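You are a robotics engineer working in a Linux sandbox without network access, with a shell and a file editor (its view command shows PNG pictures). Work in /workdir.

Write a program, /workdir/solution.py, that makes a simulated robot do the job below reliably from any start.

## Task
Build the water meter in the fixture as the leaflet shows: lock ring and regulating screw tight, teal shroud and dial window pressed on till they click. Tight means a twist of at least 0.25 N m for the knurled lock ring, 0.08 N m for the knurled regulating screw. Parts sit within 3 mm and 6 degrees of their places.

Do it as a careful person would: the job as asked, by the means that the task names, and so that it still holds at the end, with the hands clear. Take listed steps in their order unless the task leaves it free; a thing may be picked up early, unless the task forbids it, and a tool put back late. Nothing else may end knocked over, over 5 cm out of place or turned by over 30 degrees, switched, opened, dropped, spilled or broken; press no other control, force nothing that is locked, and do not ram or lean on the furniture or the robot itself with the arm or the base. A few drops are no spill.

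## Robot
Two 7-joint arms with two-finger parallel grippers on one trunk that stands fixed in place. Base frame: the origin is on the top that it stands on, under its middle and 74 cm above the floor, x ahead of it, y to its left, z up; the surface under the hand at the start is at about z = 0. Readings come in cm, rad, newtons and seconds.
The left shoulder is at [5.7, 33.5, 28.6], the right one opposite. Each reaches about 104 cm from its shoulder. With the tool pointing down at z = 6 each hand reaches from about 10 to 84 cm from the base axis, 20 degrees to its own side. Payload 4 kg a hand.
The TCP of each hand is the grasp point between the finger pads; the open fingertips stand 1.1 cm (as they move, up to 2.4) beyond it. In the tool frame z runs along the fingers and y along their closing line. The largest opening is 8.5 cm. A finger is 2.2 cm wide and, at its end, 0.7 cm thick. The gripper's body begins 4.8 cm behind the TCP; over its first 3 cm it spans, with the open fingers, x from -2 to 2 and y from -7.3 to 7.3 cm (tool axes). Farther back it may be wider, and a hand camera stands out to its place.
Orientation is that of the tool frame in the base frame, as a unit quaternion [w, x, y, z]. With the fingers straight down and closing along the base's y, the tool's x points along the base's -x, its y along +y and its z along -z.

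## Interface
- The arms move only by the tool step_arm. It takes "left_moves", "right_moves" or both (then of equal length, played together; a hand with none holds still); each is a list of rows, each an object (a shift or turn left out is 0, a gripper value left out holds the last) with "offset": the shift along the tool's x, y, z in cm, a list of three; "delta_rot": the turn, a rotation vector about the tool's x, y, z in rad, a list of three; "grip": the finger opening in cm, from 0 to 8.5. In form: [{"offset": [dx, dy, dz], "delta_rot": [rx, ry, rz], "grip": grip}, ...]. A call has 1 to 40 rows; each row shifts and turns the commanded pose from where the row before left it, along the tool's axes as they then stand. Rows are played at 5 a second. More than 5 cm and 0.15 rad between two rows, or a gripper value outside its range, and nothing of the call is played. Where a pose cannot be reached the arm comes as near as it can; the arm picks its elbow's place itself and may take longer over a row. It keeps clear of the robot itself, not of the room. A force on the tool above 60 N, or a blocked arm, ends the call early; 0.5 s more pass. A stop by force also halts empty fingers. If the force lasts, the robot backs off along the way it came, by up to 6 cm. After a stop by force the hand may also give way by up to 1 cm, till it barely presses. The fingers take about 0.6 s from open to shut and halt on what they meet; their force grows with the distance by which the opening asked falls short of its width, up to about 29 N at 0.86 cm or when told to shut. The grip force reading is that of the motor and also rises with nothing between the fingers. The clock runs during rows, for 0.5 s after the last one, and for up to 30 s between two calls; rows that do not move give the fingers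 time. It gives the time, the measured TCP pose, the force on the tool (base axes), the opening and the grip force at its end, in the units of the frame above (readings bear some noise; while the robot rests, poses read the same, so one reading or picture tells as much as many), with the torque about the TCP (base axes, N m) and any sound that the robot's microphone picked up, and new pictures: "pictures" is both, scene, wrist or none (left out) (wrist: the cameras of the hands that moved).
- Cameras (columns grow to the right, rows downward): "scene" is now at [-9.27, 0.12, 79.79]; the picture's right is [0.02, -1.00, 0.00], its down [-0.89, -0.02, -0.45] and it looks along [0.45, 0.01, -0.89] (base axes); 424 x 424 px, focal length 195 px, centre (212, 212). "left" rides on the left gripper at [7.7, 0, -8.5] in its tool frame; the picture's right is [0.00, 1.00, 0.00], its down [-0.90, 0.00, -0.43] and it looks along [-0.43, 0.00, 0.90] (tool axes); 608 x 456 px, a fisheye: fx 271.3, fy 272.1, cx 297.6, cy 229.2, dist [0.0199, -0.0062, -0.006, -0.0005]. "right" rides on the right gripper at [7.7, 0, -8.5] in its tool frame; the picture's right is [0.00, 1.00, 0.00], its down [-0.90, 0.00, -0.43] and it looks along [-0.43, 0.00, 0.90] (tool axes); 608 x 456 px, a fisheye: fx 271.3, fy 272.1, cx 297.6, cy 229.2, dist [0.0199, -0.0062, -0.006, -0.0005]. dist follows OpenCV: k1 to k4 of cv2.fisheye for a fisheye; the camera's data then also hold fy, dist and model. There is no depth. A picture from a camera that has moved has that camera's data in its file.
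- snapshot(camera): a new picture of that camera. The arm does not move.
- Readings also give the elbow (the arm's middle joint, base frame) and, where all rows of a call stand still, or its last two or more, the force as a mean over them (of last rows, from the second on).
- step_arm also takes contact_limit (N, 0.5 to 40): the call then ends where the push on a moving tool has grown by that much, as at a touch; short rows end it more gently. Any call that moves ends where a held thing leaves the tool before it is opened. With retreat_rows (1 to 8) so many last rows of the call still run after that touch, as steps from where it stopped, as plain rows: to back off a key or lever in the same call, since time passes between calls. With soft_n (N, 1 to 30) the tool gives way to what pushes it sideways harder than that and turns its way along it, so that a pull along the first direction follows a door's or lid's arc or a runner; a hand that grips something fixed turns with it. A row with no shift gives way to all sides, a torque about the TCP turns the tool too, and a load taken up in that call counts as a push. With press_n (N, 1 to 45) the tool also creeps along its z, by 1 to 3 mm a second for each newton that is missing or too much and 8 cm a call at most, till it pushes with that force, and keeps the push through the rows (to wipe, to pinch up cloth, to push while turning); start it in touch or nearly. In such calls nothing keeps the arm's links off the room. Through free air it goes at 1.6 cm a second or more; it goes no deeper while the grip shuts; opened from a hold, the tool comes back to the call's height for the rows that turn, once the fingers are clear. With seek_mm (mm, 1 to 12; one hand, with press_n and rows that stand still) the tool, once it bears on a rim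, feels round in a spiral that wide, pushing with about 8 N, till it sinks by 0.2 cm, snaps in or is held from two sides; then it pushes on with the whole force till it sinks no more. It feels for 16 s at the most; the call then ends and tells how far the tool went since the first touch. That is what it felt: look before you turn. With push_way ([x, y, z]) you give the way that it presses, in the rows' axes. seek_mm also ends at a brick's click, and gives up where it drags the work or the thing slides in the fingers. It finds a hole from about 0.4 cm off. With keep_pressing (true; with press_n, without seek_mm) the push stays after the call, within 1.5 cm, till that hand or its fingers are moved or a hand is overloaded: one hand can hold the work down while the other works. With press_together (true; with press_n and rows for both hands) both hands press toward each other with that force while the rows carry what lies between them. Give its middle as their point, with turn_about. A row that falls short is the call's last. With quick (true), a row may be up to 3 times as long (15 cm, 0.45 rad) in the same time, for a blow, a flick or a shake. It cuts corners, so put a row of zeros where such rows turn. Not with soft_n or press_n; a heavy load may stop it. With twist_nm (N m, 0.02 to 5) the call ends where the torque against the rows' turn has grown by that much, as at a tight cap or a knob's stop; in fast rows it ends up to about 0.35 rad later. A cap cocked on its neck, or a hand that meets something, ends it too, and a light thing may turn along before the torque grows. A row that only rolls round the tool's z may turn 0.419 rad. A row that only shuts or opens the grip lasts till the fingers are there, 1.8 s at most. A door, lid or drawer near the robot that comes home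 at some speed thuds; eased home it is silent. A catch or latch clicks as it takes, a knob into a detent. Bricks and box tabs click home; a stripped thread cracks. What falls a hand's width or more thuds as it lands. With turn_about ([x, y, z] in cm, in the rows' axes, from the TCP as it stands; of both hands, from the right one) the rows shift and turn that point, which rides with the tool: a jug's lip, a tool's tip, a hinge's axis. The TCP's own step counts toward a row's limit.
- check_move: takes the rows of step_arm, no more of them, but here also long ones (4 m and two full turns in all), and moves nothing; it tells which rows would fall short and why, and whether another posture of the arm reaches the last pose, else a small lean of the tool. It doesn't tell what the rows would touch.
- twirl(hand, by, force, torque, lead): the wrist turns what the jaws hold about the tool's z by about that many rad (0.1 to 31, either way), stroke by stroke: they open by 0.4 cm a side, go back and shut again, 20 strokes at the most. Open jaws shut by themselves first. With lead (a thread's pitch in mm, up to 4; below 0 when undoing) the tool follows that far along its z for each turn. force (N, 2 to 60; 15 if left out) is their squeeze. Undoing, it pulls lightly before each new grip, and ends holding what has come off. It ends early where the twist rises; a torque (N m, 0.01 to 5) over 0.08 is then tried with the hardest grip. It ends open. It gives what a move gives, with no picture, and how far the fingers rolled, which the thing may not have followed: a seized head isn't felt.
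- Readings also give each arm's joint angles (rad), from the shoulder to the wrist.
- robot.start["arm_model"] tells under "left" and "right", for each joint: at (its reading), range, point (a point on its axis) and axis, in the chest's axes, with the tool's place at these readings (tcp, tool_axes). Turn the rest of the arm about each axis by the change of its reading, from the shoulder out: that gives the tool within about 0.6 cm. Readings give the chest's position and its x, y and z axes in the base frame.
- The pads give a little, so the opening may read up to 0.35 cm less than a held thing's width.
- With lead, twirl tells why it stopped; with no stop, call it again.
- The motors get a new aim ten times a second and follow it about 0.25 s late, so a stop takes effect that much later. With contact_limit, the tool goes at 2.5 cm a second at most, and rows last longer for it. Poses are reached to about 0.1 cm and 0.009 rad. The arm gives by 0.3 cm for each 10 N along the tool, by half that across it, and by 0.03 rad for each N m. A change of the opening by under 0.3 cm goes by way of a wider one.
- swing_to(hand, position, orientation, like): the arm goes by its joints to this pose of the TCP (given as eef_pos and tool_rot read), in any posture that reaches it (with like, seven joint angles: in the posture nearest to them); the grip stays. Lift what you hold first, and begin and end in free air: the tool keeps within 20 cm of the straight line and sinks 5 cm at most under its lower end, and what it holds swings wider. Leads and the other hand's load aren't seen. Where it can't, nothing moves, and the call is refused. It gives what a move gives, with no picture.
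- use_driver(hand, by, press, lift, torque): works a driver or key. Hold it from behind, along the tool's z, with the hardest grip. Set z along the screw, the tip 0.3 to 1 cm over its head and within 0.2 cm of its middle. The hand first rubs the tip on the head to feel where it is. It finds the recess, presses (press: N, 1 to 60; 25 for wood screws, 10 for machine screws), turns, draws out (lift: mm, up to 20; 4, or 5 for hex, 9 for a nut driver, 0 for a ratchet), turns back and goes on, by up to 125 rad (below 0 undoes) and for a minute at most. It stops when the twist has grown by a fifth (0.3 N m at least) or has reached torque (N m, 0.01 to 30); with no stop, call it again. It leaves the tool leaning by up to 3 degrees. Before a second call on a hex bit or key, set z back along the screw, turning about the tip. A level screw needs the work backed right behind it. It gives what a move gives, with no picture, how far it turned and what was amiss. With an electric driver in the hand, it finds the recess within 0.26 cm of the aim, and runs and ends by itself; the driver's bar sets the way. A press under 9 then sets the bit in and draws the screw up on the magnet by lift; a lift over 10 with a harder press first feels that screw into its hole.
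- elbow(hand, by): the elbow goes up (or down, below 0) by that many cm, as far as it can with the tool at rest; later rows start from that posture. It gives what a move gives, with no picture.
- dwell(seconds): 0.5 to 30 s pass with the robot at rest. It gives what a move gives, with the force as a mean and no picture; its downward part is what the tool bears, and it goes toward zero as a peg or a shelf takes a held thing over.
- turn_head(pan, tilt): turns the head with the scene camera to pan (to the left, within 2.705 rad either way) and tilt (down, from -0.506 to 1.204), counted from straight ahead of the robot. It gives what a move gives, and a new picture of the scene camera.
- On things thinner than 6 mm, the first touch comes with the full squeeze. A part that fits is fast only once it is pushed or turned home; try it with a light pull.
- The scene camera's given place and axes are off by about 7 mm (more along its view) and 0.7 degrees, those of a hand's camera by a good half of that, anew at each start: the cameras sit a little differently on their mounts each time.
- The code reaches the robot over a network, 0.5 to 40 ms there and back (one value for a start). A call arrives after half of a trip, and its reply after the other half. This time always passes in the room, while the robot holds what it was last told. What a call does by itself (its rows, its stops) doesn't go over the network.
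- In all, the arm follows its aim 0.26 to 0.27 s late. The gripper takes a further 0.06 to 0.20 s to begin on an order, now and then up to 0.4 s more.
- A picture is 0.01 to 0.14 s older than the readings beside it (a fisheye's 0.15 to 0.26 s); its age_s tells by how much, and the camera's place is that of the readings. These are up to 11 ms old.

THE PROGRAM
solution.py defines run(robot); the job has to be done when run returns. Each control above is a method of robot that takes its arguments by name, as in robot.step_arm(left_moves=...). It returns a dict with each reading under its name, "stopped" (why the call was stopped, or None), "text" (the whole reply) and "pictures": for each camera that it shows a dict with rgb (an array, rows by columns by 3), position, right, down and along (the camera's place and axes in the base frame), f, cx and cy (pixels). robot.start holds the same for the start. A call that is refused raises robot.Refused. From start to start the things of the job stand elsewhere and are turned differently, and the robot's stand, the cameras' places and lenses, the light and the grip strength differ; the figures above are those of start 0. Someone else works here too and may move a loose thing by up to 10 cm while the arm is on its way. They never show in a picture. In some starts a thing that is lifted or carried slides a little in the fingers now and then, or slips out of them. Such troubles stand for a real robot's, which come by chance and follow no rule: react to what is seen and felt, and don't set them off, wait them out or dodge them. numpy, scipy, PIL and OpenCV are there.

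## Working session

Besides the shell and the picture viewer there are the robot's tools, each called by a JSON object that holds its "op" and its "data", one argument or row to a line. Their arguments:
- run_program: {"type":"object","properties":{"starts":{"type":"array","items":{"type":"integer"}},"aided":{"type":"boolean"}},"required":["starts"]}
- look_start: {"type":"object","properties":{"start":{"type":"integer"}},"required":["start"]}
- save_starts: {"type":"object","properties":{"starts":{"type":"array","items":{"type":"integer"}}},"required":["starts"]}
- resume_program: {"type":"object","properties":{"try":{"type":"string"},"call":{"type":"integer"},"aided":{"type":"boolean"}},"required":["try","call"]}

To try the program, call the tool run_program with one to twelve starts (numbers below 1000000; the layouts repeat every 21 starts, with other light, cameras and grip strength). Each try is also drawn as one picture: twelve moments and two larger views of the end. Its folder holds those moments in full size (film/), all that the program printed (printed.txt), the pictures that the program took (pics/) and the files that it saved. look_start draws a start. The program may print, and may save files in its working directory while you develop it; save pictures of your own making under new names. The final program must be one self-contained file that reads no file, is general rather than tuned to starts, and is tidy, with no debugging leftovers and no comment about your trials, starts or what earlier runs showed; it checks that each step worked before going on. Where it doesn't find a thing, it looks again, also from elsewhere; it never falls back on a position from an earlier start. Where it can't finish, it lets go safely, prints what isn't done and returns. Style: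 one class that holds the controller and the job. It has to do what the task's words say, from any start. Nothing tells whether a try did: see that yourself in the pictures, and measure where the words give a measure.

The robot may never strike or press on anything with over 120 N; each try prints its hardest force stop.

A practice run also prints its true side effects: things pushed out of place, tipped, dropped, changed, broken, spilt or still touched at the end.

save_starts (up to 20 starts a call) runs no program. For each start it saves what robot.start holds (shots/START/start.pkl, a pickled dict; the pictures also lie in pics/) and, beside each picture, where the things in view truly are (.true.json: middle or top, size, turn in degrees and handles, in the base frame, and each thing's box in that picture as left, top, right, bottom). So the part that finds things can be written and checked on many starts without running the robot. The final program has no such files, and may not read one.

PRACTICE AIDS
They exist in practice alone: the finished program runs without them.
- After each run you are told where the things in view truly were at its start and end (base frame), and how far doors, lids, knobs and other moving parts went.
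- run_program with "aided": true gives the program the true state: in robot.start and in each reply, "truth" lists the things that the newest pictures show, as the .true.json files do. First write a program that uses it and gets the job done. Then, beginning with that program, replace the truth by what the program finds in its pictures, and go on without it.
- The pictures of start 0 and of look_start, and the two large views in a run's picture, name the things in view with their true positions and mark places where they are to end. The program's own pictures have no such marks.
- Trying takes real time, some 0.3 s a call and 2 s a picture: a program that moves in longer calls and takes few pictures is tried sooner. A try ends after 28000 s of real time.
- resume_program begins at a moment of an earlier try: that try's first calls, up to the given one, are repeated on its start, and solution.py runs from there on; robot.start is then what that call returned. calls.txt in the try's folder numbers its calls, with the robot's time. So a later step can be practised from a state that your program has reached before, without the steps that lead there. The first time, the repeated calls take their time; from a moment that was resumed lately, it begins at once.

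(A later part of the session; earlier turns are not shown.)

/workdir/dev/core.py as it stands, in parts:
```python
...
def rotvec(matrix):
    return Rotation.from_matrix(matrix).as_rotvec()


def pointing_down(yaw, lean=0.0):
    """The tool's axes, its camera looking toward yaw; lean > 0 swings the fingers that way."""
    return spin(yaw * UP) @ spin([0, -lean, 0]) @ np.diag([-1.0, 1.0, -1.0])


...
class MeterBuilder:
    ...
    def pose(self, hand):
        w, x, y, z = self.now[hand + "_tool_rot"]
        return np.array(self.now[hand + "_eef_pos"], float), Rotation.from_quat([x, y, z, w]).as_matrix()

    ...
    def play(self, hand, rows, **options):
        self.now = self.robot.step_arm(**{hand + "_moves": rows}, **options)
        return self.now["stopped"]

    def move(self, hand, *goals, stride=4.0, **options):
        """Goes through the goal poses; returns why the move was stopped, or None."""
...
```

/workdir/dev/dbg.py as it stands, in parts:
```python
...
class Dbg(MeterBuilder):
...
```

```bash
cd /workdir; cat dev/dbg.py dev/t6.py dev/show.sh; cat layouts.txt | head -80
```

```text
import pickle
np.set_printoptions(precision=2, suppress=True, linewidth=220)
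KEY = dict(body='meter body', strainer='strainer', chamber='measuring chamber', impeller='impeller', cover='chamber cover', seal='seal ring', plate='sealing plate', shield='shield ring', lock='lock ring', register='register', shroud='shroud', window='window', screw='screw', leaflet='leaflet')
class Dbg(MeterBuilder):
    count = 0
    truth = {}
    def log(self, *words):
        print(f"[{self.now['time']:.0f}]", *[(round(w, 3) if isinstance(w, float) else w[:60] if isinstance(w, str) and w.startswith('stopped') else w) for w in words])
    def absorb(self, r):
        for t in r.get('truth') or []:
            for k, v in KEY.items():
                if v in t['name']: self.truth[k] = t
    def look(self, camera, tag=''):
        self.now = self.robot.dwell(seconds=0.5)
        r = self.robot.snapshot(camera=camera); self.absorb(r)
        v = self.view(camera, r['pictures'][camera]); self.count += 1
        d = dict(vars(v)); d['rgb'] = d['rgb'].astype(np.uint8)
        pickle.dump(dict(view=d, mount=self.mount, truth=dict(self.truth), tag=tag), open(f'v{self.count:03d}_{tag}.pkl', 'wb'))
        return v
    def play(self, hand, rows, **o):
        s = super().play(hand, rows, **o)
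        extra = [l for l in self.now['text'].split('\n') if not l.startswith(('time', 'left', 'right', 'chest', 'head', 'stopped'))]
        if extra: print('   >>', extra)
        return s
class T(Dbg):
    def setup(self):
        b = self; b.absorb(b.robot.start)
        b.fixture = (np.array([27.5, 5, 0.]), spin(-np.pi / 2 * UP))
        t = b.truth['leaflet']; A = spin(np.radians(t['yaw']) * UP)
        b.leaflet = (np.array([*t['centre'][:2], 0]) - 9.65 * A[:, 1], A)
        b.fix = {}
    def refresh(self, names):
        for k in names:
            t = self.truth[k]
            self.loose[k] = (np.array([*t['centre'][:2], t['foot_top_z'][0] if k in ('seal', 'screw') else 0.]), spin(np.radians(t['yaw']) * UP))
    def cal(self, hand):
        b = self; b.take_over(hand); views = []
        F = b.fixture; d = F[0] - b.shoulder(hand); az = np.arctan2(d[1], d[0]); sd = 1 if hand == 'right' else -1
        for roll, lean, z in [(-50, 0, 15), (0, -20, 8), (0, 0, 8), (-60, 15, 9), (-120, 0, 8)]:
            b.travel(hand, (F[0] + z * UP, pointing_down(az + sd * np.radians(roll), np.radians(lean))), below=1)
            views.append(b.look(hand, 'cal'))
        b.fix[hand], share = b.calibrate(hand, views, F)
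        print(hand, b.fix[hand][0], share)
    def pick(self, name, force=0):
        b = self; part = PARTS[name]; pose = b.loose[name]
        G = b.grasps(name, pose); print(name, [(round(c, 2), h, round(np.degrees(wrap(y))), round(np.degrees(l))) for c, h, y, l in G[:4]])
        if name == 'seal': G = [g for g in G if abs(np.cos(g[2])) < 0.2]
        _, hand, yaw, lean = G[0]
        b.take_over(hand); b.active = hand
        p, R = b.grasp_pose(name, pose, yaw, lean)
        b.grip(hand, 8.5)
        b.travel(hand, (p + HOVER * UP, R))
        pose, share = b.fit_round([b.look(hand, name + '_above')], name, pose, (.5, .5, 0, 0, 0, 0))
        print(name, 'fit', pose[0], share)
        p, R = b.grasp_pose(name, pose, yaw, lean)
        b.grip(hand, part.width + 1.2)
        b.go(hand, (p + 0.6 * UP, R), stride=1.5)
        b.move(hand, (p, R), stride=0.3, contact_limit=5)
        b.trim(hand, (p, R), within=0.05)
        b.grip(hand, part.width - force if force else 0)
        pose, share = b.fit_round([b.look(hand, name + '_grip')], name, pose, (.5, .5, 0, 0, 0, 0))
        p, A = b.pose(hand); off = A.T @ (pose[0] - p)
        print(name, 'width', b.width(hand), 'in hand', off, share)
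        del b.loose[name]
        b.go(hand, (p + 1.5 * UP, R), stride=0.5)
        return hand, yaw, lean, off, A.T @ pose[1]
    def bring(self, name, held, yaw2, spot=0.0):
        b = self; part = PARTS[name]; hand, yaw, lean, off, rel = held
        R2 = pointing_down(yaw2, lean); goal = b.fix[hand][0] + b.fix[hand][1][:, 0] * spot
        def at(z): return (goal + z * UP - R2 @ off, R2)
        b.travel(hand, at(max(b.tower, 4.6) + 5.5), below=off[2], stride=3)
        v = b.look(hand, name + '_hover')
        p, A = b.pose(hand)
        q, share = b.fit_round([v], name, (p + A @ off, A @ rel), (.5, .5, .3, .1, .1, 0))
        print(name, 'in hand now', A.T @ (q[0] - p), np.degrees(tilt_of(q[1])), share, 'w', b.width(hand))
        q, share = b.fit([v], b.fixture_edges, b.fix[hand], (.2, .2, .2, 0, 0, .02))
        print('  fixture', q[0] - b.fix[hand][0], share)
        if name != 'body':
            q, share = b.fit_round([v], 'body', (b.fix[hand][0] + UP, np.eye(3)), (.2, .2, 0, 0, 0, 0))
            print('  body', q[0] - b.fix[hand][0], share)
        return at
    def lower(self, name, held, at, entry, z):
        b = self; hand, off = held[0], held[3]
        b.go(hand, at(entry + 1.5), stride=2)
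        b.move(hand, at(entry + 0.3), stride=0.4, contact_limit=6)
        b.trim(hand, at(entry + 0.3))
        b.move(hand, at(z - 0.6), stride=0.1, contact_limit=6)
        p, A = b.pose(hand); print(name, 'part at', p + A @ off - b.fix[hand][0], 'tips', p[2] - tip_reach(b.width(hand)), b.now[hand + '_force'])
        b.look(hand, name + '_down')
    def leave(self, name, hand):
        b = self; p, R = b.aim[hand]
        b.move(hand, (p + 0.06 * UP, R))
        b.grip(hand, b.width(hand) + 0.5)
        b.go(hand, (p + 3 * UP, R), stride=1)
        b.grip(hand, 8.5)
        b.go(hand, (p * [1, 1, 0] + (b.tower + 6) * UP - 4 * R[:, 0] * [1, 1, 0], R))
        b.look(hand, name + '_done')
        print(name, 'TRUTH', b.truth[name]['centre'], b.truth[name]['foot_top_z'], b.truth[name]['tilt'], b.truth[name]['yaw'])
def run(robot):
    b = T(robot); b.setup(); b.refresh(PARTS)
    for h in ('left', 'right'): b.cal(h)
    h = b.pick('body')
    at = b.bring('body', h, h[1] - np.radians(b.truth['body']['yaw']) - np.pi / 2 if False else rotvec(b.fix[h[0]][1])[2] + h[1] - BY)
    b.lower('body', h, at, 3.2, 1.0); b.tower = 4.6; b.leave('body', h[0])
    for name, entry in (('strainer', 3.3), ('chamber', 3.3), ('impeller', 3.2), ('cover', 4.4), ('seal', 4.7), ('plate', 4.7), ('shield', 5.0)):
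        h = b.pick(name)
        at = b.bring(name, h, -0.5 if h[0] == 'left' else 0.5)
        b.lower(name, h, at, entry, PARTS[name].seat); b.leave(name, h[0])
BY = np.radians(-113)
R=${1:-$(ls -d /workdir/runs/* | tail -1)}; grep -v "None$" $R/printed.txt | cut -c1-${2:-200}
== 0 [47.51, 26.36, 34.8] [48.56, -24.44, 30.32] [0.0, -0.01, 28.57] [0.017, 1.1] [0.0, 0.0, 1.0, 0.001] [0.001, 0.0, 1.0, 0.0]
    brass meter body [22.0, 31.8, 1.8] [17.0, 6.1, 3.6] -113.0 [0.0, 3.6]
    blue strainer ring [35.0, 18.9, 0.9] [4.4, 4.4, 1.8] -53.0 [0.0, 1.8]
    black measuring chamber [34.9, 26.6, 0.9] [3.8, 3.8, 1.8] -83.0 [0.0, 1.8]
    white impeller [35.3, 34.0, 1.4] [3.0, 2.7, 2.8] -101.0 [0.0, 2.8]
    orange chamber cover [42.7, 17.8, 0.7] [3.8, 3.8, 1.4] -93.0 [0.0, 1.5]
    red seal ring [41.9, 33.7, 1.0] [5.2, 5.2, 0.3] -99.0 [0.8, 1.1]
    brass sealing plate [19.2, -11.2, 0.7] [5.2, 5.2, 1.3] -78.0 [0.0, 1.3]
    steel shield ring [22.2, -22.2, 0.5] [4.1, 4.1, 1.0] -79.0 [0.0, 1.0]
    dial register [37.7, -4.0, 1.6] [5.1, 5.1, 3.2] -96.0 [0.0, 3.2]
    knurled lock ring [33.4, -31.2, 1.1] [6.0, 6.0, 2.1] -78.0 [0.0, 2.1]
    teal shroud [30.9, -12.1, 1.4] [6.0, 6.0, 2.8] -93.0 [0.0, 2.8]
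    white dial window [49.2, -12.0, 0.7] [5.8, 5.8, 1.3] -64.0 [0.0, 1.3]
    knurled regulating screw [42.0, -24.0, 1.8] [1.7, 1.7, 1.7] -90.0 [0.9, 2.6]
    leaflet [57.7, 18.2, 13.3] [42.0, 19.3, 26.5] -91.0 [0.0, 26.5]
== 1 [49.08, 23.36, 30.84] [43.04, -16.2, 29.01] [0.0, -0.01, 28.58] [0.093, 1.201] [0.0, -0.001, 1.0, 0.0] [0.0, 0.0, 1.0, 0.0]
    brass meter body [19.3, 30.9, 1.8] [17.0, 6.1, 3.6] -68.0 [0.0, 3.6]
    blue strainer ring [36.6, 19.6, 0.9] [4.4, 4.4, 1.8] -113.0 [0.0, 1.8]
    black measuring chamber [30.0, 26.1, 0.9] [3.8, 3.8, 1.8] -100.0 [0.0, 1.8]
    white impeller [35.9, 28.3, 1.4] [3.0, 2.7, 2.8] -100.0 [0.0, 2.8]
    orange chamber cover [43.5, 24.1, 0.7] [3.8, 3.8, 1.4] -66.0 [0.0, 1.5]
    red seal ring [42.5, 34.5, 1.0] [5.2, 5.2, 0.3] -111.0 [0.8, 1.1]
    brass sealing plate [25.2, -11.9, 0.7] [5.2, 5.2, 1.3] -68.0 [0.0, 1.3]
    steel shield ring [16.4, -20.5, 0.5] [4.1, 4.1, 1.0] -81.0 [0.0, 1.0]
    dial register [37.2, -4.1, 1.6] [5.1, 5.1, 3.2] -116.0 [0.0, 3.2]
    knurled lock ring [30.4, -32.3, 1.1] [6.0, 6.0, 2.1] -57.0 [0.0, 2.1]
    teal shroud [25.1, -21.0, 1.4] [6.0, 6.0, 2.8] -81.0 [0.0, 2.8]
    white dial window [43.1, -16.5, 0.7] [5.8, 5.8, 1.3] -90.0 [0.0, 1.3]
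    knurled regulating screw [42.0, -24.0, 1.8] [1.7, 1.7, 1.7] -90.0 [0.9, 2.6]
    leaflet [58.5, -3.3, 13.3] [42.0, 19.3, 26.5] -93.0 [0.0, 26.5]
== 2 [44.34, 12.18, 27.71] [47.22, -26.92, 24.67] [-0.0, -0.0, 28.59] [-0.072, 1.201] [0.0, 0.0, 1.0, 0.0] [0.0, 0.0, 1.0, 0.0]
    brass meter body [19.3, 25.0, 1.8] [17.0, 6.1, 3.6] -103.0 [0.0, 3.6]
    blue strainer ring [28.3, 14.6, 0.9] [4.4, 4.4, 1.8] -87.0 [0.0, 1.8]
    black measuring chamber [29.7, 22.1, 0.9] [3.8, 3.8, 1.8] -94.0 [0.0, 1.8]
    white impeller [28.8, 30.9, 1.4] [3.0, 2.7, 2.8] -69.0 [0.0, 2.8]
    orange chamber cover [35.1, 10.7, 0.7] [3.8, 3.8, 1.4] -76.0 [0.0, 1.5]
    red seal ring [38.8, 28.9, 0.8] [5.2, 5.2, 0.3] -90.0 [0.0, 1.7]
    brass sealing plate [12.6, -11.6, 0.7] [5.2, 5.2, 1.3] -115.0 [0.0, 1.3]
    steel shield ring [19.6, -21.7, 0.5] [4.1, 4.1, 1.0] -82.0 [0.0, 1.0]
    dial register [34.1, -6.6, 1.6] [5.1, 5.1, 3.2] -126.0 [0.0, 3.2]
    knurled lock ring [8.1, -20.9, 1.1] [6.0, 6.0, 2.1] -97.0 [0.0, 2.1]
    teal shroud [25.2, -29.2, 1.4] [6.0, 6.0, 2.8] -94.0 [0.0, 2.8]
    white dial window [28.4, -16.1, 0.7] [5.8, 5.8, 1.3] -63.0 [0.0, 1.3]
    knurled regulating screw [37.0, -29.0, 1.8] [1.7, 1.7, 1.7] -90.0 [0.9, 2.6]
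    leaflet [52.0, 2.9, 13.3] [42.0, 19.3, 26.5] -90.0 [0.0, 26.5]
== 3 [43.22, 15.66, 30.67] [44.13, -12.9, 30.18] [0.0, 0.02, 28.56] [0.126, 1.157] [0.0, -0.001, 1.0, 0.0] [0.0, 0.0, 1.0, 0.0]
    brass meter body [21.9, 27.8, 1.8] [17.0, 6.1, 3.6] -58.0 [0.0, 3.6]
    blue strainer ring [45.4, 8.3, 0.9] [4.4, 4.4, 1.8] -74.0 [0.0, 1.8]
    black measuring chamber [33.5, 26.8, 0.9] [3.8, 3.8, 1.8] -95.0 [0.0, 1.8]
    white impeller [45.6, 27.7, 1.4] [3.0, 2.7, 2.8] -111.0 [0.0, 2.8]
    orange chamber cover [43.8, 19.4, 0.7] [3.8, 3.8, 1.4] -67.0 [0.0, 1.5]
    red seal ring [41.3, 38.0, 0.6] [5.2, 5.2, 0.3] -86.0 [-0.2, 1.4]
    brass sealing plate [15.1, -1.9, 0.7] [5.2, 5.2, 1.3] -99.0 [0.0, 1.3]
    steel shield ring [16.0, -19.4, 0.5] [4.1, 4.1, 1.0] -83.0 [0.0, 1.0]
    dial register [36.6, -5.1, 1.6] [5.1, 5.1, 3.2] -93.0 [0.0, 3.2]
    knurled lock ring [25.2, -31.5, 1.1] [6.0, 6.0, 2.1] -54.0 [0.0, 2.1]
    teal shroud [31.9, -19.7, 1.4] [6.0, 6.0, 2.8] -51.0 [0.0, 2.8]
    white dial window [44.4, -5.8, 0.7] [5.8, 5.8, 1.3] -103.0 [0.0, 1.3]
    knurled regulating screw [42.0, -24.0, 1.8] [1.7, 1.7, 1.7] -90.0 [0.9, 2.6]
    leaflet [61.1, 1.3, 13.3] [42.0, 19.3, 26.5] -93.0 [0.0, 26.5]
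== 4 [41.99, 18.71, 28.71] [40.74, -21.38, 34.4] [-0.01, 0.0, 28.58] [0.176, 1.176] [0.0, 0.0, 1.0, 0.0] [0.0, 0.0, 1.0, 0.0]
    brass meter body [22.4, 29.1, 1.8] [17.0, 6.1, 3.6] -53.0 [0.0, 3.6]
    blue strainer ring [35.4, 15.7, 0.9] [4.4, 4.4, 1.8] -75.0 [0.0, 1.8]
    black measuring chamber [35.4, 28.6, 0.9] [3.8, 3.8, 1.8] -112.0 [0.0, 1.8]
    white impeller [42.2, 24.5, 1.4] [3.0, 2.7, 2.8] -103.0 [0.0, 2.8]
    orange chamber cover [42.1, 11.7, 0.7] [3.8, 3.8, 1.4] -81.0 [0.0, 1.5]
    red seal ring [41.8, 38.6, 0.6] [5.2, 5.2, 0.3] -96.0 [-0.1, 1.3]
    brass sealing plate [23.4, -10.6, 0.7] [5.2, 5.2, 1.3] -114.0 [0.0, 1.3]
    steel shield ring [16.0, -13.9, 0.5] [4.1, 4.1, 1.0] -96.0 [0.0, 1.0]
    dial register [31.9, -12.0, 1.6] [5.1, 5.1, 3.2] -83.0 [0.0, 3.2]
    knurled lock ring [29.8, -29.1, 1.1] [6.0, 6.0, 2.1] -116.0 [0.0, 2.1]
    teal shroud [32.6, -20.1, 1.4] [6.0, 6.0, 2.8] -83.0 [0.0, 2.8]
    white dial window [39.8, -10.6, 0.7] [5.8, 5.8, 1.3] -83.0 [0.0, 1.3]
    knurled regulating screw [42.0, -24.0, 1.8] [1.7, 1.7, 1.7] -90.0 [0.9, 2.6]
    leaflet [59.1, 5.4, 13.3] [42.0, 19.3, 26.5] -99.0 [0.0, 26.5]
== 5 [54.31, 2.09, 27.97] [42.15, -34.33, 27.32] [-0.01, 0.0, 28.55] [-0.12, 1.201] [0.0, -0.001, 1.0, 0.0] [0.001, 0.0, 1.0, 0.0]
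    brass meter body [10.3, 10.4, 1.8] [17.0, 6.1, 3.6] -84.0 [0.0, 3.6]
    blue strainer ring [33.6, 7.3, 0.9] [4.4, 4.4, 1.8] -65.0 [0.0, 1.8]
    black measuring chamber [18.6, 10.0, 0.9] [3.8, 3.8, 1.8] -117.0 [0.0, 1.8]
    white impeller [23.0, 30.5, 1.4] [3.0, 2.7, 2.8] -52.0 [0.0, 2.8]
```

```bash
cd /workdir; cat dev/t7.py; ls runs/011_start0 runs/011_start0/film | head -80; cat runs/011_start0/calls.txt | awk 'NR%1==0' | cut -c1-110 | sed -n 1,200p
```

```text
def run(robot):
    b = Dbg(robot)
    def st(h):
        print('    q', b.now[h + '_joint angles'], 'elbow', b.now[h + '_elbow'], [l for l in b.now['text'].split('\n') if 'allow' in l or 'short' in l or 'reach' in l])
    def chk(h, *goals):
        rows = []; p, A = b.aim[h]
        for q, B in goals:
            rows.append({'offset': (A.T @ (q - p)).tolist(), 'delta_rot': rotvec(A.T @ B).tolist()}); p, A = q, B
        print('  chk', robot.check_move(**{h + '_moves': rows})['text'])
    def go(h, x, y, z, yaw, lean=0):
        g = (np.array([x, y, z], float), pointing_down(np.radians(yaw), np.radians(lean)))
        chk(h, g); b.move(h, g); st(h)
    st('left'); st('right')
    go('left', 50, 45, 42, 0)
    go('right', 30, -10, 24, 0)
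    go('right', 28, 5, 10, 0)
    go('right', 28, 5, 10, 60)
    go('right', 28, 5, 10, -60)
    go('right', 32, -36, 34, 0)
    go('right', 32, -36, 18, 0)
    go('right', 28, 0, 18, 0)
    go('right', 22, 31.8, 18, -23)
    go('right', 22, 31.8, 8, -23)
    go('right', 22, 31.8, 18, 60)
    go('right', 28, 0, 18, 60)
    go('right', 22, -22, 18, 30, -15)
    go('right', 22, -22, 6, 30, -15)
    go('right', 18, -36, 18, -10, -25)
    go('right', 18, -36, 6, -10, -25)
    go('right', 32, -36, 34, 0)
runs/011_start0:
calls.txt
film
film.png
pics
printed.txt
solution.py
v001_cal.pkl
v002_cal.pkl
v003_cal.pkl
v004_cal.pkl
v005_cal.pkl
v006_cal.pkl
v007_cal.pkl
v008_cal.pkl
v009_cal.pkl
v010_cal.pkl
v011_body_above.pkl
v012_body_grip.pkl
v013_body_hover.pkl
v014_body_down.pkl
v015_body_done.pkl
v016_strainer_above.pkl
v017_strainer_grip.pkl
v018_strainer_hover.pkl
v019_strainer_down.pkl
v020_strainer_done.pkl
v021_chamber_above.pkl
v022_chamber_grip.pkl
v023_chamber_hover.pkl
v024_chamber_down.pkl
v025_chamber_done.pkl
v026_impeller_above.pkl
v027_impeller_grip.pkl
v028_impeller_hover.pkl
v029_impeller_down.pkl
v030_impeller_done.pkl
v031_cover_above.pkl
v032_cover_grip.pkl
v033_cover_hover.pkl
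v034_cover_down.pkl
v035_cover_done.pkl
v036_seal_above.pkl
v037_seal_grip.pkl

runs/011_start0/film:
00_0s.png
01_21s.png
02_40s.png
03_54s.png
04_70s.png
05_94s.png
06_112s.png
07_132s.png
08_160s.png
09_178s.png
10_210s.png
11_246s.png
1 3.8 s step_arm
2 7.2 s step_arm
3 8.2 s dwell
4 8.2 s snapshot
5 10.8 s step_arm
6 11.8 s dwell
7 11.8 s snapshot
8 13.6 s step_arm
9 14.6 s dwell
10 14.6 s snapshot
11 17.4 s step_arm
12 18.4 s dwell
13 18.4 s snapshot
14 21.2 s step_arm
15 22.2 s dwell
16 22.2 s snapshot
17 28.0 s step_arm
18 33.8 s step_arm
19 34.8 s dwell
20 34.8 s snapshot
21 37.4 s step_arm
22 38.4 s dwell
23 38.4 s snapshot
24 40.2 s step_arm
25 41.2 s dwell
26 41.2 s snapshot
27 44.0 s step_arm
28 45.0 s dwell
29 45.1 s snapshot
30 47.8 s step_arm
31 48.9 s dwell
32 48.9 s snapshot
33 50.0 s step_arm
34 54.1 s step_arm
35 55.1 s dwell
36 55.2 s snapshot
37 56.4 s step_arm
38 57.5 s step_arm
39 58.7 s step_arm
40 59.4 s step_arm
41 60.2 s step_arm
42 60.9 s step_arm
43 62.4 s step_arm
44 63.4 s dwell
45 63.5 s snapshot
46 65.0 s step_arm
47 68.1 s step_arm
48 69.2 s dwell
49 69.2 s snapshot
50 70.4 s step_arm
51 71.5 s step_arm
52 72.3 s step_arm
53 73.0 s step_arm
54 73.8 s step_arm
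55 74.5 s step_arm
56 75.3 s step_arm
57 80.6 s step_arm
58 81.6 s dwell
59 81.6 s snapshot
60 82.4 s step_arm
61 83.5 s step_arm
62 84.7 s step_arm
63 85.7 s step_arm
64 86.6 s step_arm
65 87.6 s dwell
66 87.6 s snapshot
67 94.0 s step_arm
68 94.7 s step_arm
69 99.3 s step_arm
70 100.3 s dwell
71 100.3 s snapshot
72 101.5 s step_arm
73 102.7 s step_arm
74 103.8 s step_arm
75 105.5 s step_arm
76 106.5 s dwell
77 106.5 s snapshot
78 107.9 s step_arm
79 110.9 s step_arm
80 111.9 s dwell
81 111.9 s snapshot
82 113.3 s step_arm
83 114.6 s step_arm
84 115.4 s step_arm
85 117.8 s step_arm
86 118.8 s dwell
87 118.8 s snapshot
88 119.6 s step_arm
89 120.7 s step_arm
90 121.9 s step_arm
91 123.0 s step_arm
92 124.2 s step_arm
93 125.2 s dwell
94 125.2 s snapshot
95 126.1 s step_arm
96 129.5 s step_arm
97 130.5 s dwell
98 130.5 s snapshot
99 131.7 s step_arm
100 132.8 s step_arm
101 133.8 s step_arm
102 134.6 s step_arm
103 136.2 s step_arm
104 137.3 s dwell
105 137.3 s snapshot
106 138.5 s step_arm
107 141.6 s step_arm
108 142.6 s dwell
109 142.7 s snapshot
110 143.9 s step_arm
111 145.0 s step_arm
112 145.8 s step_arm
113 146.5 s step_arm
114 147.3 s step_arm
115 148.0 s step_arm
116 148.8 s step_arm
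117 151.4 s step_arm
118 152.5 s dwell
119 152.5 s snapshot
120 153.3 s step_arm
121 154.4 s step_arm
122 155.6 s step_arm
123 156.7 s step_arm
124 157.8 s step_arm
125 158.8 s dwell
126 158.9 s snapshot
127 159.8 s step_arm
128 163.1 s step_arm
129 164.2 s dwell
130 164.2 s snapshot
131 165.6 s step_arm
132 166.7 s step_arm
133 167.9 s step_arm
134 168.8 s step_arm
135 169.8 s dwell
136 169.8 s snapshot
137 171.0 s step_arm
138 174.6 s step_arm
139 175.6 s dwell
140 175.6 s snapshot
141 176.8 s step_arm
142 178.0 s step_arm
143 178.8 s step_arm
144 179.5 s step_arm
145 180.3 s step_arm
146 181.0 s step_arm
147 181.8 s step_arm
148 183.8 s step_arm
149 184.9 s dwell
150 184.9 s snapshot
151 185.7 s step_arm
152 186.8 s step_arm
153 188.0 s step_arm
154 189.3 s step_arm
155 190.4 s step_arm
156 191.4 s dwell
157 191.4 s snapshot
158 192.3 s step_arm
159 194.9 s step_arm
160 195.9 s dwell
161 195.9 s snapshot
162 197.1 s step_arm
163 198.3 s step_arm
164 199.4 s step_arm
165 200.2 s step_arm
166 200.9 s step_arm
167 201.7 s step_arm
168 202.4 s step_arm
169 203.2 s step_arm
170 204.3 s step_arm
171 205.4 s dwell
172 205.4 s snapshot
173 206.8 s step_arm
174 209.5 s step_arm
175 210.5 s dwell
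176 210.6 s snapshot
177 211.8 s step_arm
178 213.2 s step_arm
179 213.9 s step_arm
180 214.7 s step_arm
181 215.4 s step_arm
182 216.2 s step_arm
183 216.9 s step_arm
184 218.2 s step_arm
185 219.2 s dwell
186 219.2 s snapshot
187 220.0 s step_arm
188 220.9 s step_arm
189 222.1 s step_arm
190 223.4 s step_arm
191 224.4 s step_arm
192 225.4 s dwell
193 225.4 s snapshot
194 226.3 s step_arm
195 230.9 s step_arm
196 231.9 s dwell
197 231.9 s snapshot
198 233.3 s step_arm
199 234.4 s step_arm
200 235.6 s step_arm
```

View /workdir/start0/pics/000_scene.png

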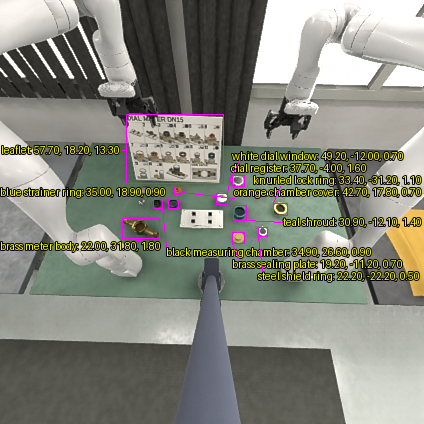

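```bash
cd /workdir; cat > dev/mosaic.py <<'EOF'
import sys, pickle, glob, numpy as np, cv2
# usage: mosaic.py out run pattern1 pattern2 ... ; crops around the tool axis
out, run = sys.argv[1], sys.argv[2]
fs = []
for p in sys.argv[3:]:
    fs += sorted(glob.glob(f'/workdir/runs/{run}*/v*{p}*.pkl'))
ims = []
for f in fs:
    d = pickle.load(open(f, 'rb')); im = d['view']['rgb'].copy()
    if im.shape[1] == 608: im = cv2.resize(im[130:370, 160:440], None, fx=2, fy=2, interpolation=cv2.INTER_CUBIC)
    else: im = cv2.resize(im, (560, 480))
    cv2.putText(im, f.split('/')[-1][:-4], (5, 20), 0, .6, (255, 255, 0), 2); ims.append(im)
n = 3 if len(ims) > 4 else 2
while len(ims) % n: ims.append(np.zeros_like(ims[0]))
cv2.imwrite(out, np.vstack([np.hstack(ims[i:i+n]) for i in range(0, len(ims), n)])[..., ::-1])
EOF
python3 dev/mosaic.py /tmp/m.png 011 chamber_done impeller; cat dev/rect.py; bash dev/show.sh | tail -70
```

```text
import numpy as np, cv2, pickle, glob
def project(pic, P):
    d = P - np.array(pic['position'])
    x = d @ np.array(pic['right']); y = d @ np.array(pic['down']); z = d @ np.array(pic['along'])
    if pic.get('model') == 'fisheye':
        r = np.hypot(x, y); th = np.arctan2(r, z); k = pic['dist']; t2 = th*th
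        td = th * (1 + t2*(k[0] + t2*(k[1] + t2*(k[2] + t2*k[3]))))
        s = td / np.maximum(r, 1e-9)
        return np.stack([pic['cx'] + pic['f']*x*s, pic['cy'] + pic['fy']*y*s], -1)
    return np.stack([pic['cx'] + pic['f']*x/z, pic['cy'] + pic['f']*y/z], -1)
def rectify(pic, origin, ax, ay, w, h, res):
    u, v = np.meshgrid((np.arange(int(w*res))+.5)/res - w/2, (np.arange(int(h*res))+.5)/res - h/2)
    P = np.array(origin) + u[..., None]*np.array(ax) + v[..., None]*np.array(ay)
    uv = project(pic, P).astype(np.float32)
    return cv2.remap(np.ascontiguousarray(pic['rgb']), uv[..., 0], uv[..., 1], cv2.INTER_CUBIC)
[75] trim 4 [-0.06 -0.09 -0.05]
[81] move right [27.64  5.1   4.04] miss [ 0.03 -0.07  1.06] [ 0.    0.   -0.37] F [-0.1, -0.1, -2.5] stopped in row 24 (right hand): the force on the tool change
body part at [ 0.03 -0.07  1.46] tips 3.2251999999999996 [-0.1, -0.1, -2.5]
body TRUTH [27.5, 5.0, 2.8] [1.0, 4.6] 0 -91.0
strainer [(np.float64(0.31), 'left', 22, 0), (np.float64(0.34), 'left', 7, 0), (np.float64(0.37), 'left', 37, 0), (np.float64(0.39), 'left', -8, 0)]
strainer fit [35.04 18.86  0.  ] 0.9733333333333334
[104] trim 0 [0.01 0.03 0.04]
strainer width 4.32 in hand [-0.   -0.07  3.7 ] 0.7697841726618705
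strainer in hand now [-0.13 -0.03  3.7 ] 0.4713515896132957 0.7642857142857142 w 4.32
  fixture [0.01 0.03 0.01] 0.8421052631578947
  body [ 0.08 -0.07  1.  ] 0.6129032258064516
[115] trim 1 [-0.02  0.01  0.02]
[118] move left [27.56  5.    4.46] miss [-0.02  0.01  2.34] [-0.1  -0.39  0.08] F [0.4, 0.1, 0.8] stopped in row 10 (left hand): the force on the tool changed
strainer part at [-0.    0.01  3.04] tips 4.591200000000001 [0.4, 0.1, 0.8]
strainer TRUTH [27.5, 5.1, 2.4] [1.5, 3.3] 0 -106.0
chamber [(np.float64(0.02), 'left', 37, 0), (np.float64(0.03), 'left', 22, 0), (np.float64(0.07), 'left', 52, 0), (np.float64(0.08), 'left', 7, 0)]
chamber fit [34.99 26.53  0.  ] 0.835820895522388
[135] trim 1 [ 0.    0.04 -0.01]
chamber width 3.72 in hand [-0.02 -0.09  3.65] 0.8174603174603174
chamber in hand now [-0.14 -0.05  3.61] 3.2862201924454086 0.5555555555555556 w 3.72
  fixture [-0.02  0.02 -0.02] 0.7522123893805309
  body [0.04 0.   1.  ] 0.518918918918919
[149] trim 4 [-0.05  0.04 -0.01]
[151] move left [27.56  5.02  4.41] miss [-0.07  0.05  2.26] [ 0.09 -0.44  0.08] F [0.5, -0.4, 1.1] stopped in row 11 (left hand): the force on the tool changed
chamber part at [-0.05  0.05  2.96] tips 4.3848 [0.5, -0.4, 1.1]
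chamber TRUTH [27.5, 5.1, 2.4] [1.5, 3.3] 0 -154.0
impeller [(np.float64(0.01), 'left', 49, 0), (np.float64(0.04), 'left', 34, 0), (np.float64(0.07), 'left', 64, 0), (np.float64(0.09), 'left', 19, 0)]
impeller fit [35.34 33.92  0.  ] 0.7777777777777778
[168] trim 0 [-0.01  0.02 -0.02]
impeller width 1.01 in hand [-0.01 -0.07  4.4 ] 0.7352941176470589
impeller in hand now [-0.02 -0.06  4.48] 3.1528183754377235 0.7241379310344828 w 1.01
  fixture [-0.    0.02 -0.  ] 0.8217391304347826
  body [0.05 0.   1.  ] 0.5405405405405406
[182] trim 4 [ 0.02 -0.06 -0.02]
[184] move left [27.55  5.01  5.36] miss [ 0.05 -0.07  2.29] [ 0.05 -0.63 -0.35] F [0.0, 0.5, 0.1] stopped in row 8 (left hand): the force on the tool changed 
impeller part at [ 0.08 -0.06  3.19] tips 5.2202 [0.0, 0.5, 0.1]
impeller TRUTH [27.1, 5.0, 3.7] [1.4, 6.0] 36 166.0
cover [(np.float64(0.02), 'left', 27, 0), (np.float64(0.03), 'left', 12, 0), (np.float64(0.07), 'left', 42, 0), (np.float64(0.08), 'left', -3, 0)]
cover fit [42.82 17.81  0.  ] 0.6258064516129033
[203] trim 4 [-0.05  0.   -0.01]
cover width 1.9 in hand [-0.06 -0.1   3.01] 0.4148936170212766
cover in hand now [-0.18 -0.08  3.02] 2.2013799111760672 0.7058823529411765 w 1.82
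  fixture [-0.03  0.02  0.01] 0.8532110091743119
  body [0.05 0.01 1.  ] 0.6590909090909091
[213] move left [27.52  5.06  7.77] miss [ 0.06 -0.12  0.32] [-0.34 -0.53  0.28] F [0.4, -0.5, -0.6] stopped in row 3 (left hand): the force on the tool changed 
[217] trim 4 [-0.09 -0.14  0.2 ]
[218] move left [27.52  5.06  5.57] miss [-0.26 -0.2   2.29] [-1.31  0.54 -0.3 ] F [0.0, 0.6, 0.5] stopped in row 4 (left hand): the force on the tool changed 
cover part at [-0.28 -0.23  4.79] tips 5.446400000000001 [0.0, 0.6, 0.5]
cover TRUTH [26.4, 4.9, 5.3] [4.2, 6.3] 7 -146.0
seal [(np.float64(0.02), 'left', 51, 0), (np.float64(0.03), 'left', 36, 0), (np.float64(0.07), 'left', 66, 0), (np.float64(0.08), 'left', 21, 0)]
seal fit [41.88 33.67  0.8 ] 0.7239583333333334
[239] trim 4 [ 0.03 -0.07  0.01]
seal width 5.17 in hand [-0.14 -0.04  1.97] 0.445859872611465
[246] move left [27.42  5.03 12.13] miss [ 8.4  16.66 -4.42] [  0.36  -0.31 111.76] F [0.1, 0.3, 0.9] stopped in row 10 (left hand): the held thing left the tool;
Traceback (most recent call last):
  File "solution.py", line 602, in run
    at = b.bring(name, h, -0.5 if h[0] == 'left' else 0.5)
  File "solution.py", line 566, in bring
    b.travel(hand, at(max(b.tower, 4.6) + 5.5), below=off[2], stride=3)
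    ~~~~~~~~^^^^^^^^^^^^^^^^^^^^^^^^^^^^^^^^^^^^^^^^^^^^^^^^^^^^^^^^^^^
  File "solution.py", line 429, in travel
    self.go(hand, *self.route(hand, self.aim[hand], goal, below), stride=stride)
    ~~~~~~~^^^^^^^^^^^^^^^^^^^^^^^^^^^^^^^^^^^^^^^^^^^^^^^^^^^^^^^^^^^^^^^^^^^^^
  File "solution.py", line 426, in go
    raise RuntimeError(f"the {hand} hand did not get where it should ({stopped or 'out of reach'})")
RuntimeError: the left hand did not get where it should (stopped in row 10 (left hand): the held thing left the tool; the commanded pose is now the measured one)
```

View /tmp/m.png

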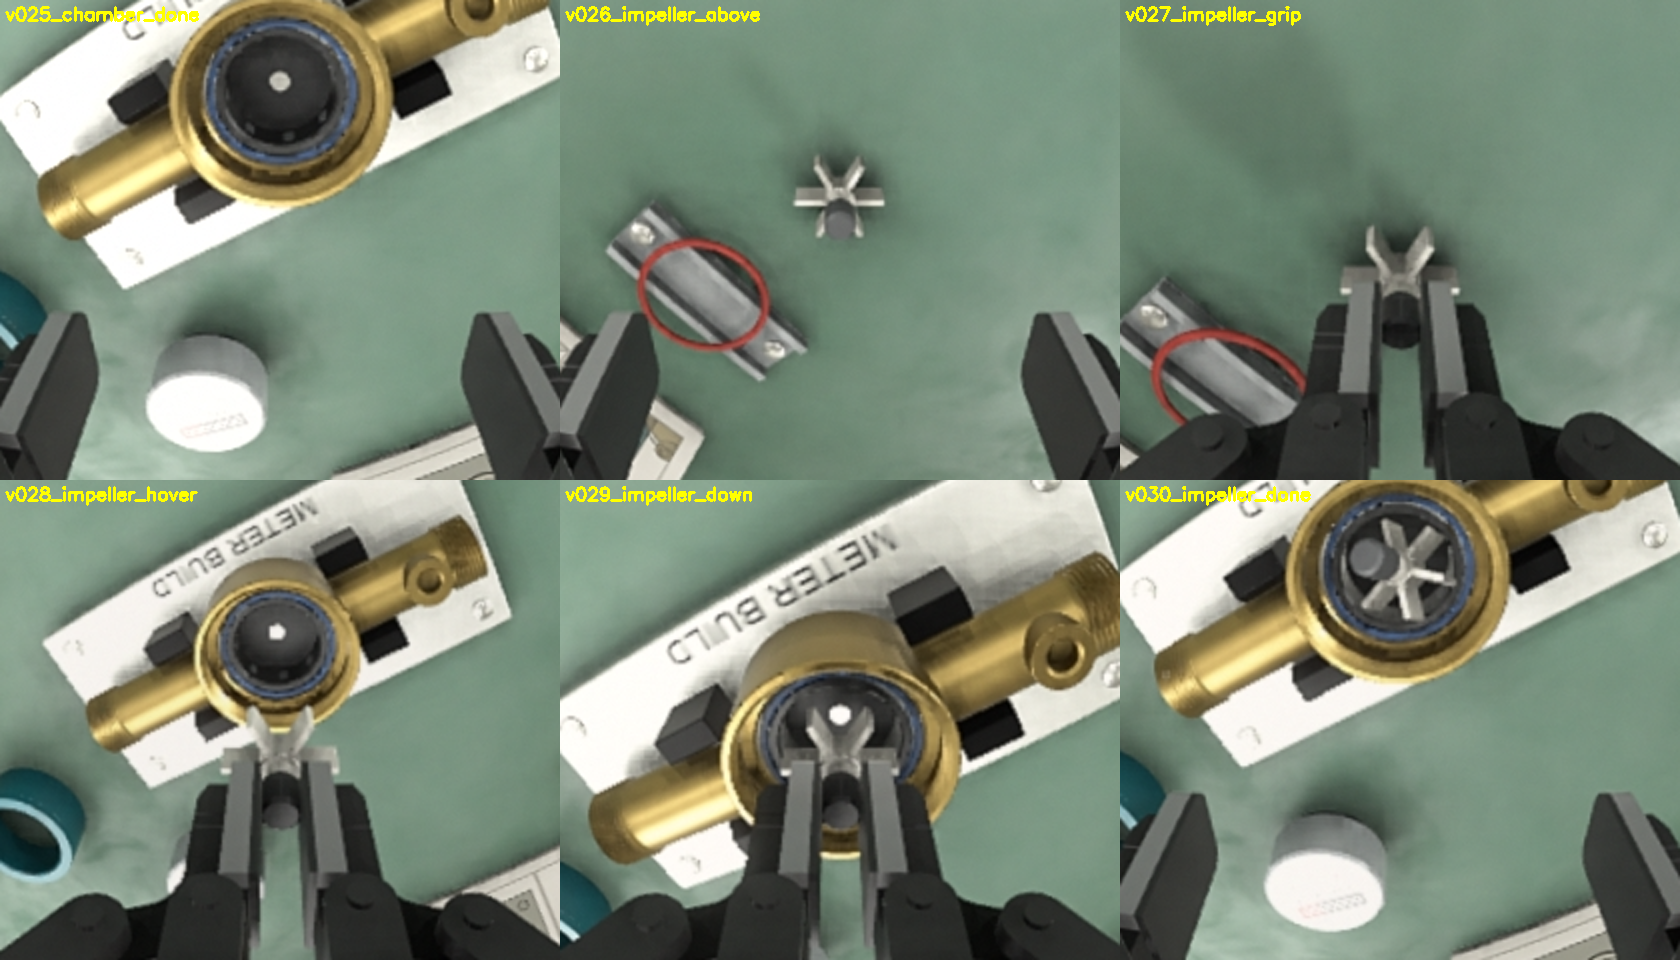

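```bash
cd /workdir; cat > dev/t8.py <<'EOF'
def run(robot):
    b = Dbg(robot); h = 'left'
    np.set_printoptions(precision=3, suppress=True, linewidth=220)
    b.log = lambda *a: None
    b.move('right', (np.array([45, -45, 34.]), pointing_down(0)))
    R = pointing_down(-0.5); P = np.array([27.5, 5, 12.])
    def raw(shifts, **o):
        nonlocal C
        rows = [{'offset': (R.T @ np.array(s, float)).tolist()} for s in shifts]
        b.play(h, rows, **o); C = C + np.sum(shifts, 0)
        p, A = b.pose(h); print('  cmd', C - P, 'err', p - C, 'rot', rotvec(A @ R.T) * 100, np.array(b.now[h + '_joint angles']))
    b.play(h, b.rows(b.aim[h], [(P, R)], 4)); C = P.copy()
    print('zero')
    for i in range(4): raw([[0, 0, 0]])
    print('small x')
    for i in range(12): raw([[0.02, 0, 0]])
    for i in range(12): raw([[-0.02, 0, 0]])
    print('small y')
    for i in range(10): raw([[0, 0.02, 0]])
    for i in range(10): raw([[0, -0.02, 0]])
    print('down')
    for k in range(2):
        for i in range(10): raw([[0, 0, -0.1]] * 2)
        raw([[0, 0, 0.5]] * 4)
    print('updown')
    for k in range(5):
        raw([[0, 0, -0.1]] * 20); raw([[0, 0, 0.5]] * 4)
    print('press')
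    for k in range(3):
        raw([[0, 0, -0.1]] * 20, contact_limit=3); raw([[0, 0, 0.5]] * 4)
EOF
cat dev/core.py dev/dbg.py dev/t8.py > solution.py
```

```text
(no output)
```

{"op": "run_program", "data": {
  "starts": [0],
  "aided": true
}}

```text
start 0: the program ran to its end; ended at 111 s after 88 calls; force stops 0; side effects: none; picture: runs/012_start0/film.png
truly, at the start (base frame, cm): brass meter body middle [22.0, 31.8, 1.8], turned -113.0 degrees; blue strainer ring middle [35.0, 18.9, 0.9], turned -53.0 degrees; black measuring chamber middle [34.9, 26.6, 0.9], turned -83.0 degrees; white impeller middle [35.3, 34.0, 1.4], turned -101.0 degrees; orange chamber cover middle [42.7, 17.8, 0.7], turned -93.0 degrees; red seal ring middle [41.9, 33.7, 1.0], turned -99.0 degrees; brass sealing plate middle [19.2, -11.2, 0.7], turned -78.0 degrees; steel shield ring middle [22.2, -22.2, 0.5], turned -79.0 degrees; dial register middle [37.7, -4.0, 1.6], turned -96.0 degrees; knurled lock ring middle [33.4, -31.2, 1.1], turned -78.0 degrees; teal shroud middle [30.9, -12.1, 1.4], turned -93.0 degrees; white dial window middle [49.2, -12.0, 0.7], turned -64.0 degrees; knurled regulating screw middle [42.0, -24.0, 1.8], turned -90.0 degrees; leaflet middle [57.7, 18.2, 13.3], turned -91.0 degrees
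truly, at the end (base frame, cm): brass meter body middle [22.0, 31.8, 1.8], turned -113.0 degrees; blue strainer ring middle [35.0, 18.9, 0.9], turned -53.0 degrees; black measuring chamber middle [34.9, 26.6, 0.9], turned -83.0 degrees; white impeller middle [35.3, 34.0, 1.4], turned -101.0 degrees; orange chamber cover middle [42.7, 17.8, 0.7], turned -93.0 degrees; red seal ring middle [41.9, 33.7, 1.0], turned -99.0 degrees; brass sealing plate middle [19.2, -11.2, 0.7], turned -78.0 degrees; steel shield ring middle [22.2, -22.2, 0.5], turned -79.0 degrees; dial register middle [37.7, -4.0, 1.6], turned -96.0 degrees; knurled lock ring middle [33.4, -31.2, 1.1], turned -78.0 degrees; teal shroud middle [30.9, -12.1, 1.4], turned -93.0 degrees; white dial window middle [49.2, -12.0, 0.7], turned -64.0 degrees; knurled regulating screw middle [42.0, -24.0, 1.8], turned -90.0 degrees; leaflet middle [57.7, 18.2, 13.3], turned -91.0 degrees
[-0.387  0.099 -0.111] [ 0.279  0.6   -0.892  2.08   0.675  0.775  2.049]
  cmd [ 0.   0.  -1.6] err [ 0.08 -0.02 -0.01] rot [-0.387  0.099 -0.111] [ 0.279  0.602 -0.888  2.084  0.679  0.771  2.047]
  cmd [ 0.   0.  -1.8] err [ 0.1  -0.08 -0.05] rot [-0.387  0.099 -0.111] [ 0.284  0.606 -0.883  2.086  0.684  0.764  2.042]
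  cmd [ 0.  0. -2.] err [-0.04 -0.09 -0.05] rot [-0.387  0.099 -0.111] [ 0.29   0.609 -0.878  2.089  0.689  0.757  2.033]
  cmd [0. 0. 0.] err [-0.07 -0.05 -0.03] rot [-0.387  0.099 -0.111] [ 0.251  0.572 -0.929  2.068  0.639  0.81   2.077]
updown
  cmd [ 0.  0. -2.] err [ 0.03 -0.12 -0.  ] rot [-0.387  0.099 -0.111] [ 0.288  0.609 -0.88   2.087  0.689  0.761  2.035]
  cmd [0. 0. 0.] err [-0.13 -0.09 -0.01] rot [-0.387  0.099 -0.111] [ 0.251  0.572 -0.93   2.068  0.641  0.812  2.073]
  cmd [ 0.  0. -2.] err [0.06 0.   0.03] rot [-0.387  0.099 -0.111] [ 0.283  0.609 -0.883  2.089  0.691  0.763  2.037]
  cmd [0. 0. 0.] err [ 0.04 -0.02  0.03] rot [-0.387  0.099 -0.111] [ 0.246  0.574 -0.932  2.065  0.641  0.815  2.079]
  cmd [ 0.  0. -2.] err [ 0.   -0.06 -0.04] rot [-0.387  0.099 -0.111] [ 0.286  0.611 -0.883  2.089  0.695  0.761  2.032]
  cmd [0. 0. 0.] err [ 0.03 -0.04 -0.02] rot [-0.387  0.099 -0.111] [ 0.246  0.576 -0.934  2.065  0.642  0.815  2.075]
  cmd [ 0.  0. -2.] err [0.   0.02 0.04] rot [-0.387  0.099 -0.111] [ 0.281  0.609 -0.887  2.089  0.693  0.763  2.033]
  cmd [0. 0. 0.] err [-0.03  0.01  0.01] rot [-0.387  0.099 -0.111] [ 0.244  0.574 -0.935  2.068  0.642  0.815  2.073]
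  cmd [ 0.  0. -2.] err [ 0.01 -0.09  0.06] rot [-0.387  0.099 -0.111] [ 0.284  0.611 -0.888  2.087  0.695  0.764  2.03 ]
  cmd [0. 0. 0.] err [ 0.01 -0.03  0.03] rot [-0.387  0.099 -0.111] [ 0.243  0.576 -0.937  2.066  0.644  0.817  2.073]
press
  cmd [ 0.  0. -2.] err [-0.01 -0.01 -0.01] rot [-0.387  0.099 -0.111] [ 0.283  0.613 -0.888  2.091  0.698  0.763  2.028]
  cmd [0. 0. 0.] err [-0.02 -0.05 -0.  ] rot [-0.387  0.099 -0.111] [ 0.246  0.578 -0.937  2.066  0.646  0.817  2.07 ]
  cmd [ 0.  0. -2.] err [ 0.02 -0.09 -0.03] rot [-0.387  0.099 -0.111] [ 0.293  0.606 -0.871  2.089  0.684  0.756  2.042]
  cmd [0. 0. 0.] err [-0.01 -0.01 -0.05] rot [-0.387  0.099 -0.111] [ 0.255  0.571 -0.92   2.066  0.634  0.808  2.084]
  cmd [ 0.  0. -2.] err [ 0.01 -0.01  0.03] rot [-0.387  0.099 -0.111] [ 0.29   0.604 -0.874  2.089  0.684  0.757  2.042]
  cmd [0. 0. 0.] err [ 0.02 -0.01  0.06] rot [-0.387  0.099 -0.111] [ 0.251  0.571 -0.925  2.066  0.632  0.812  2.086]
```

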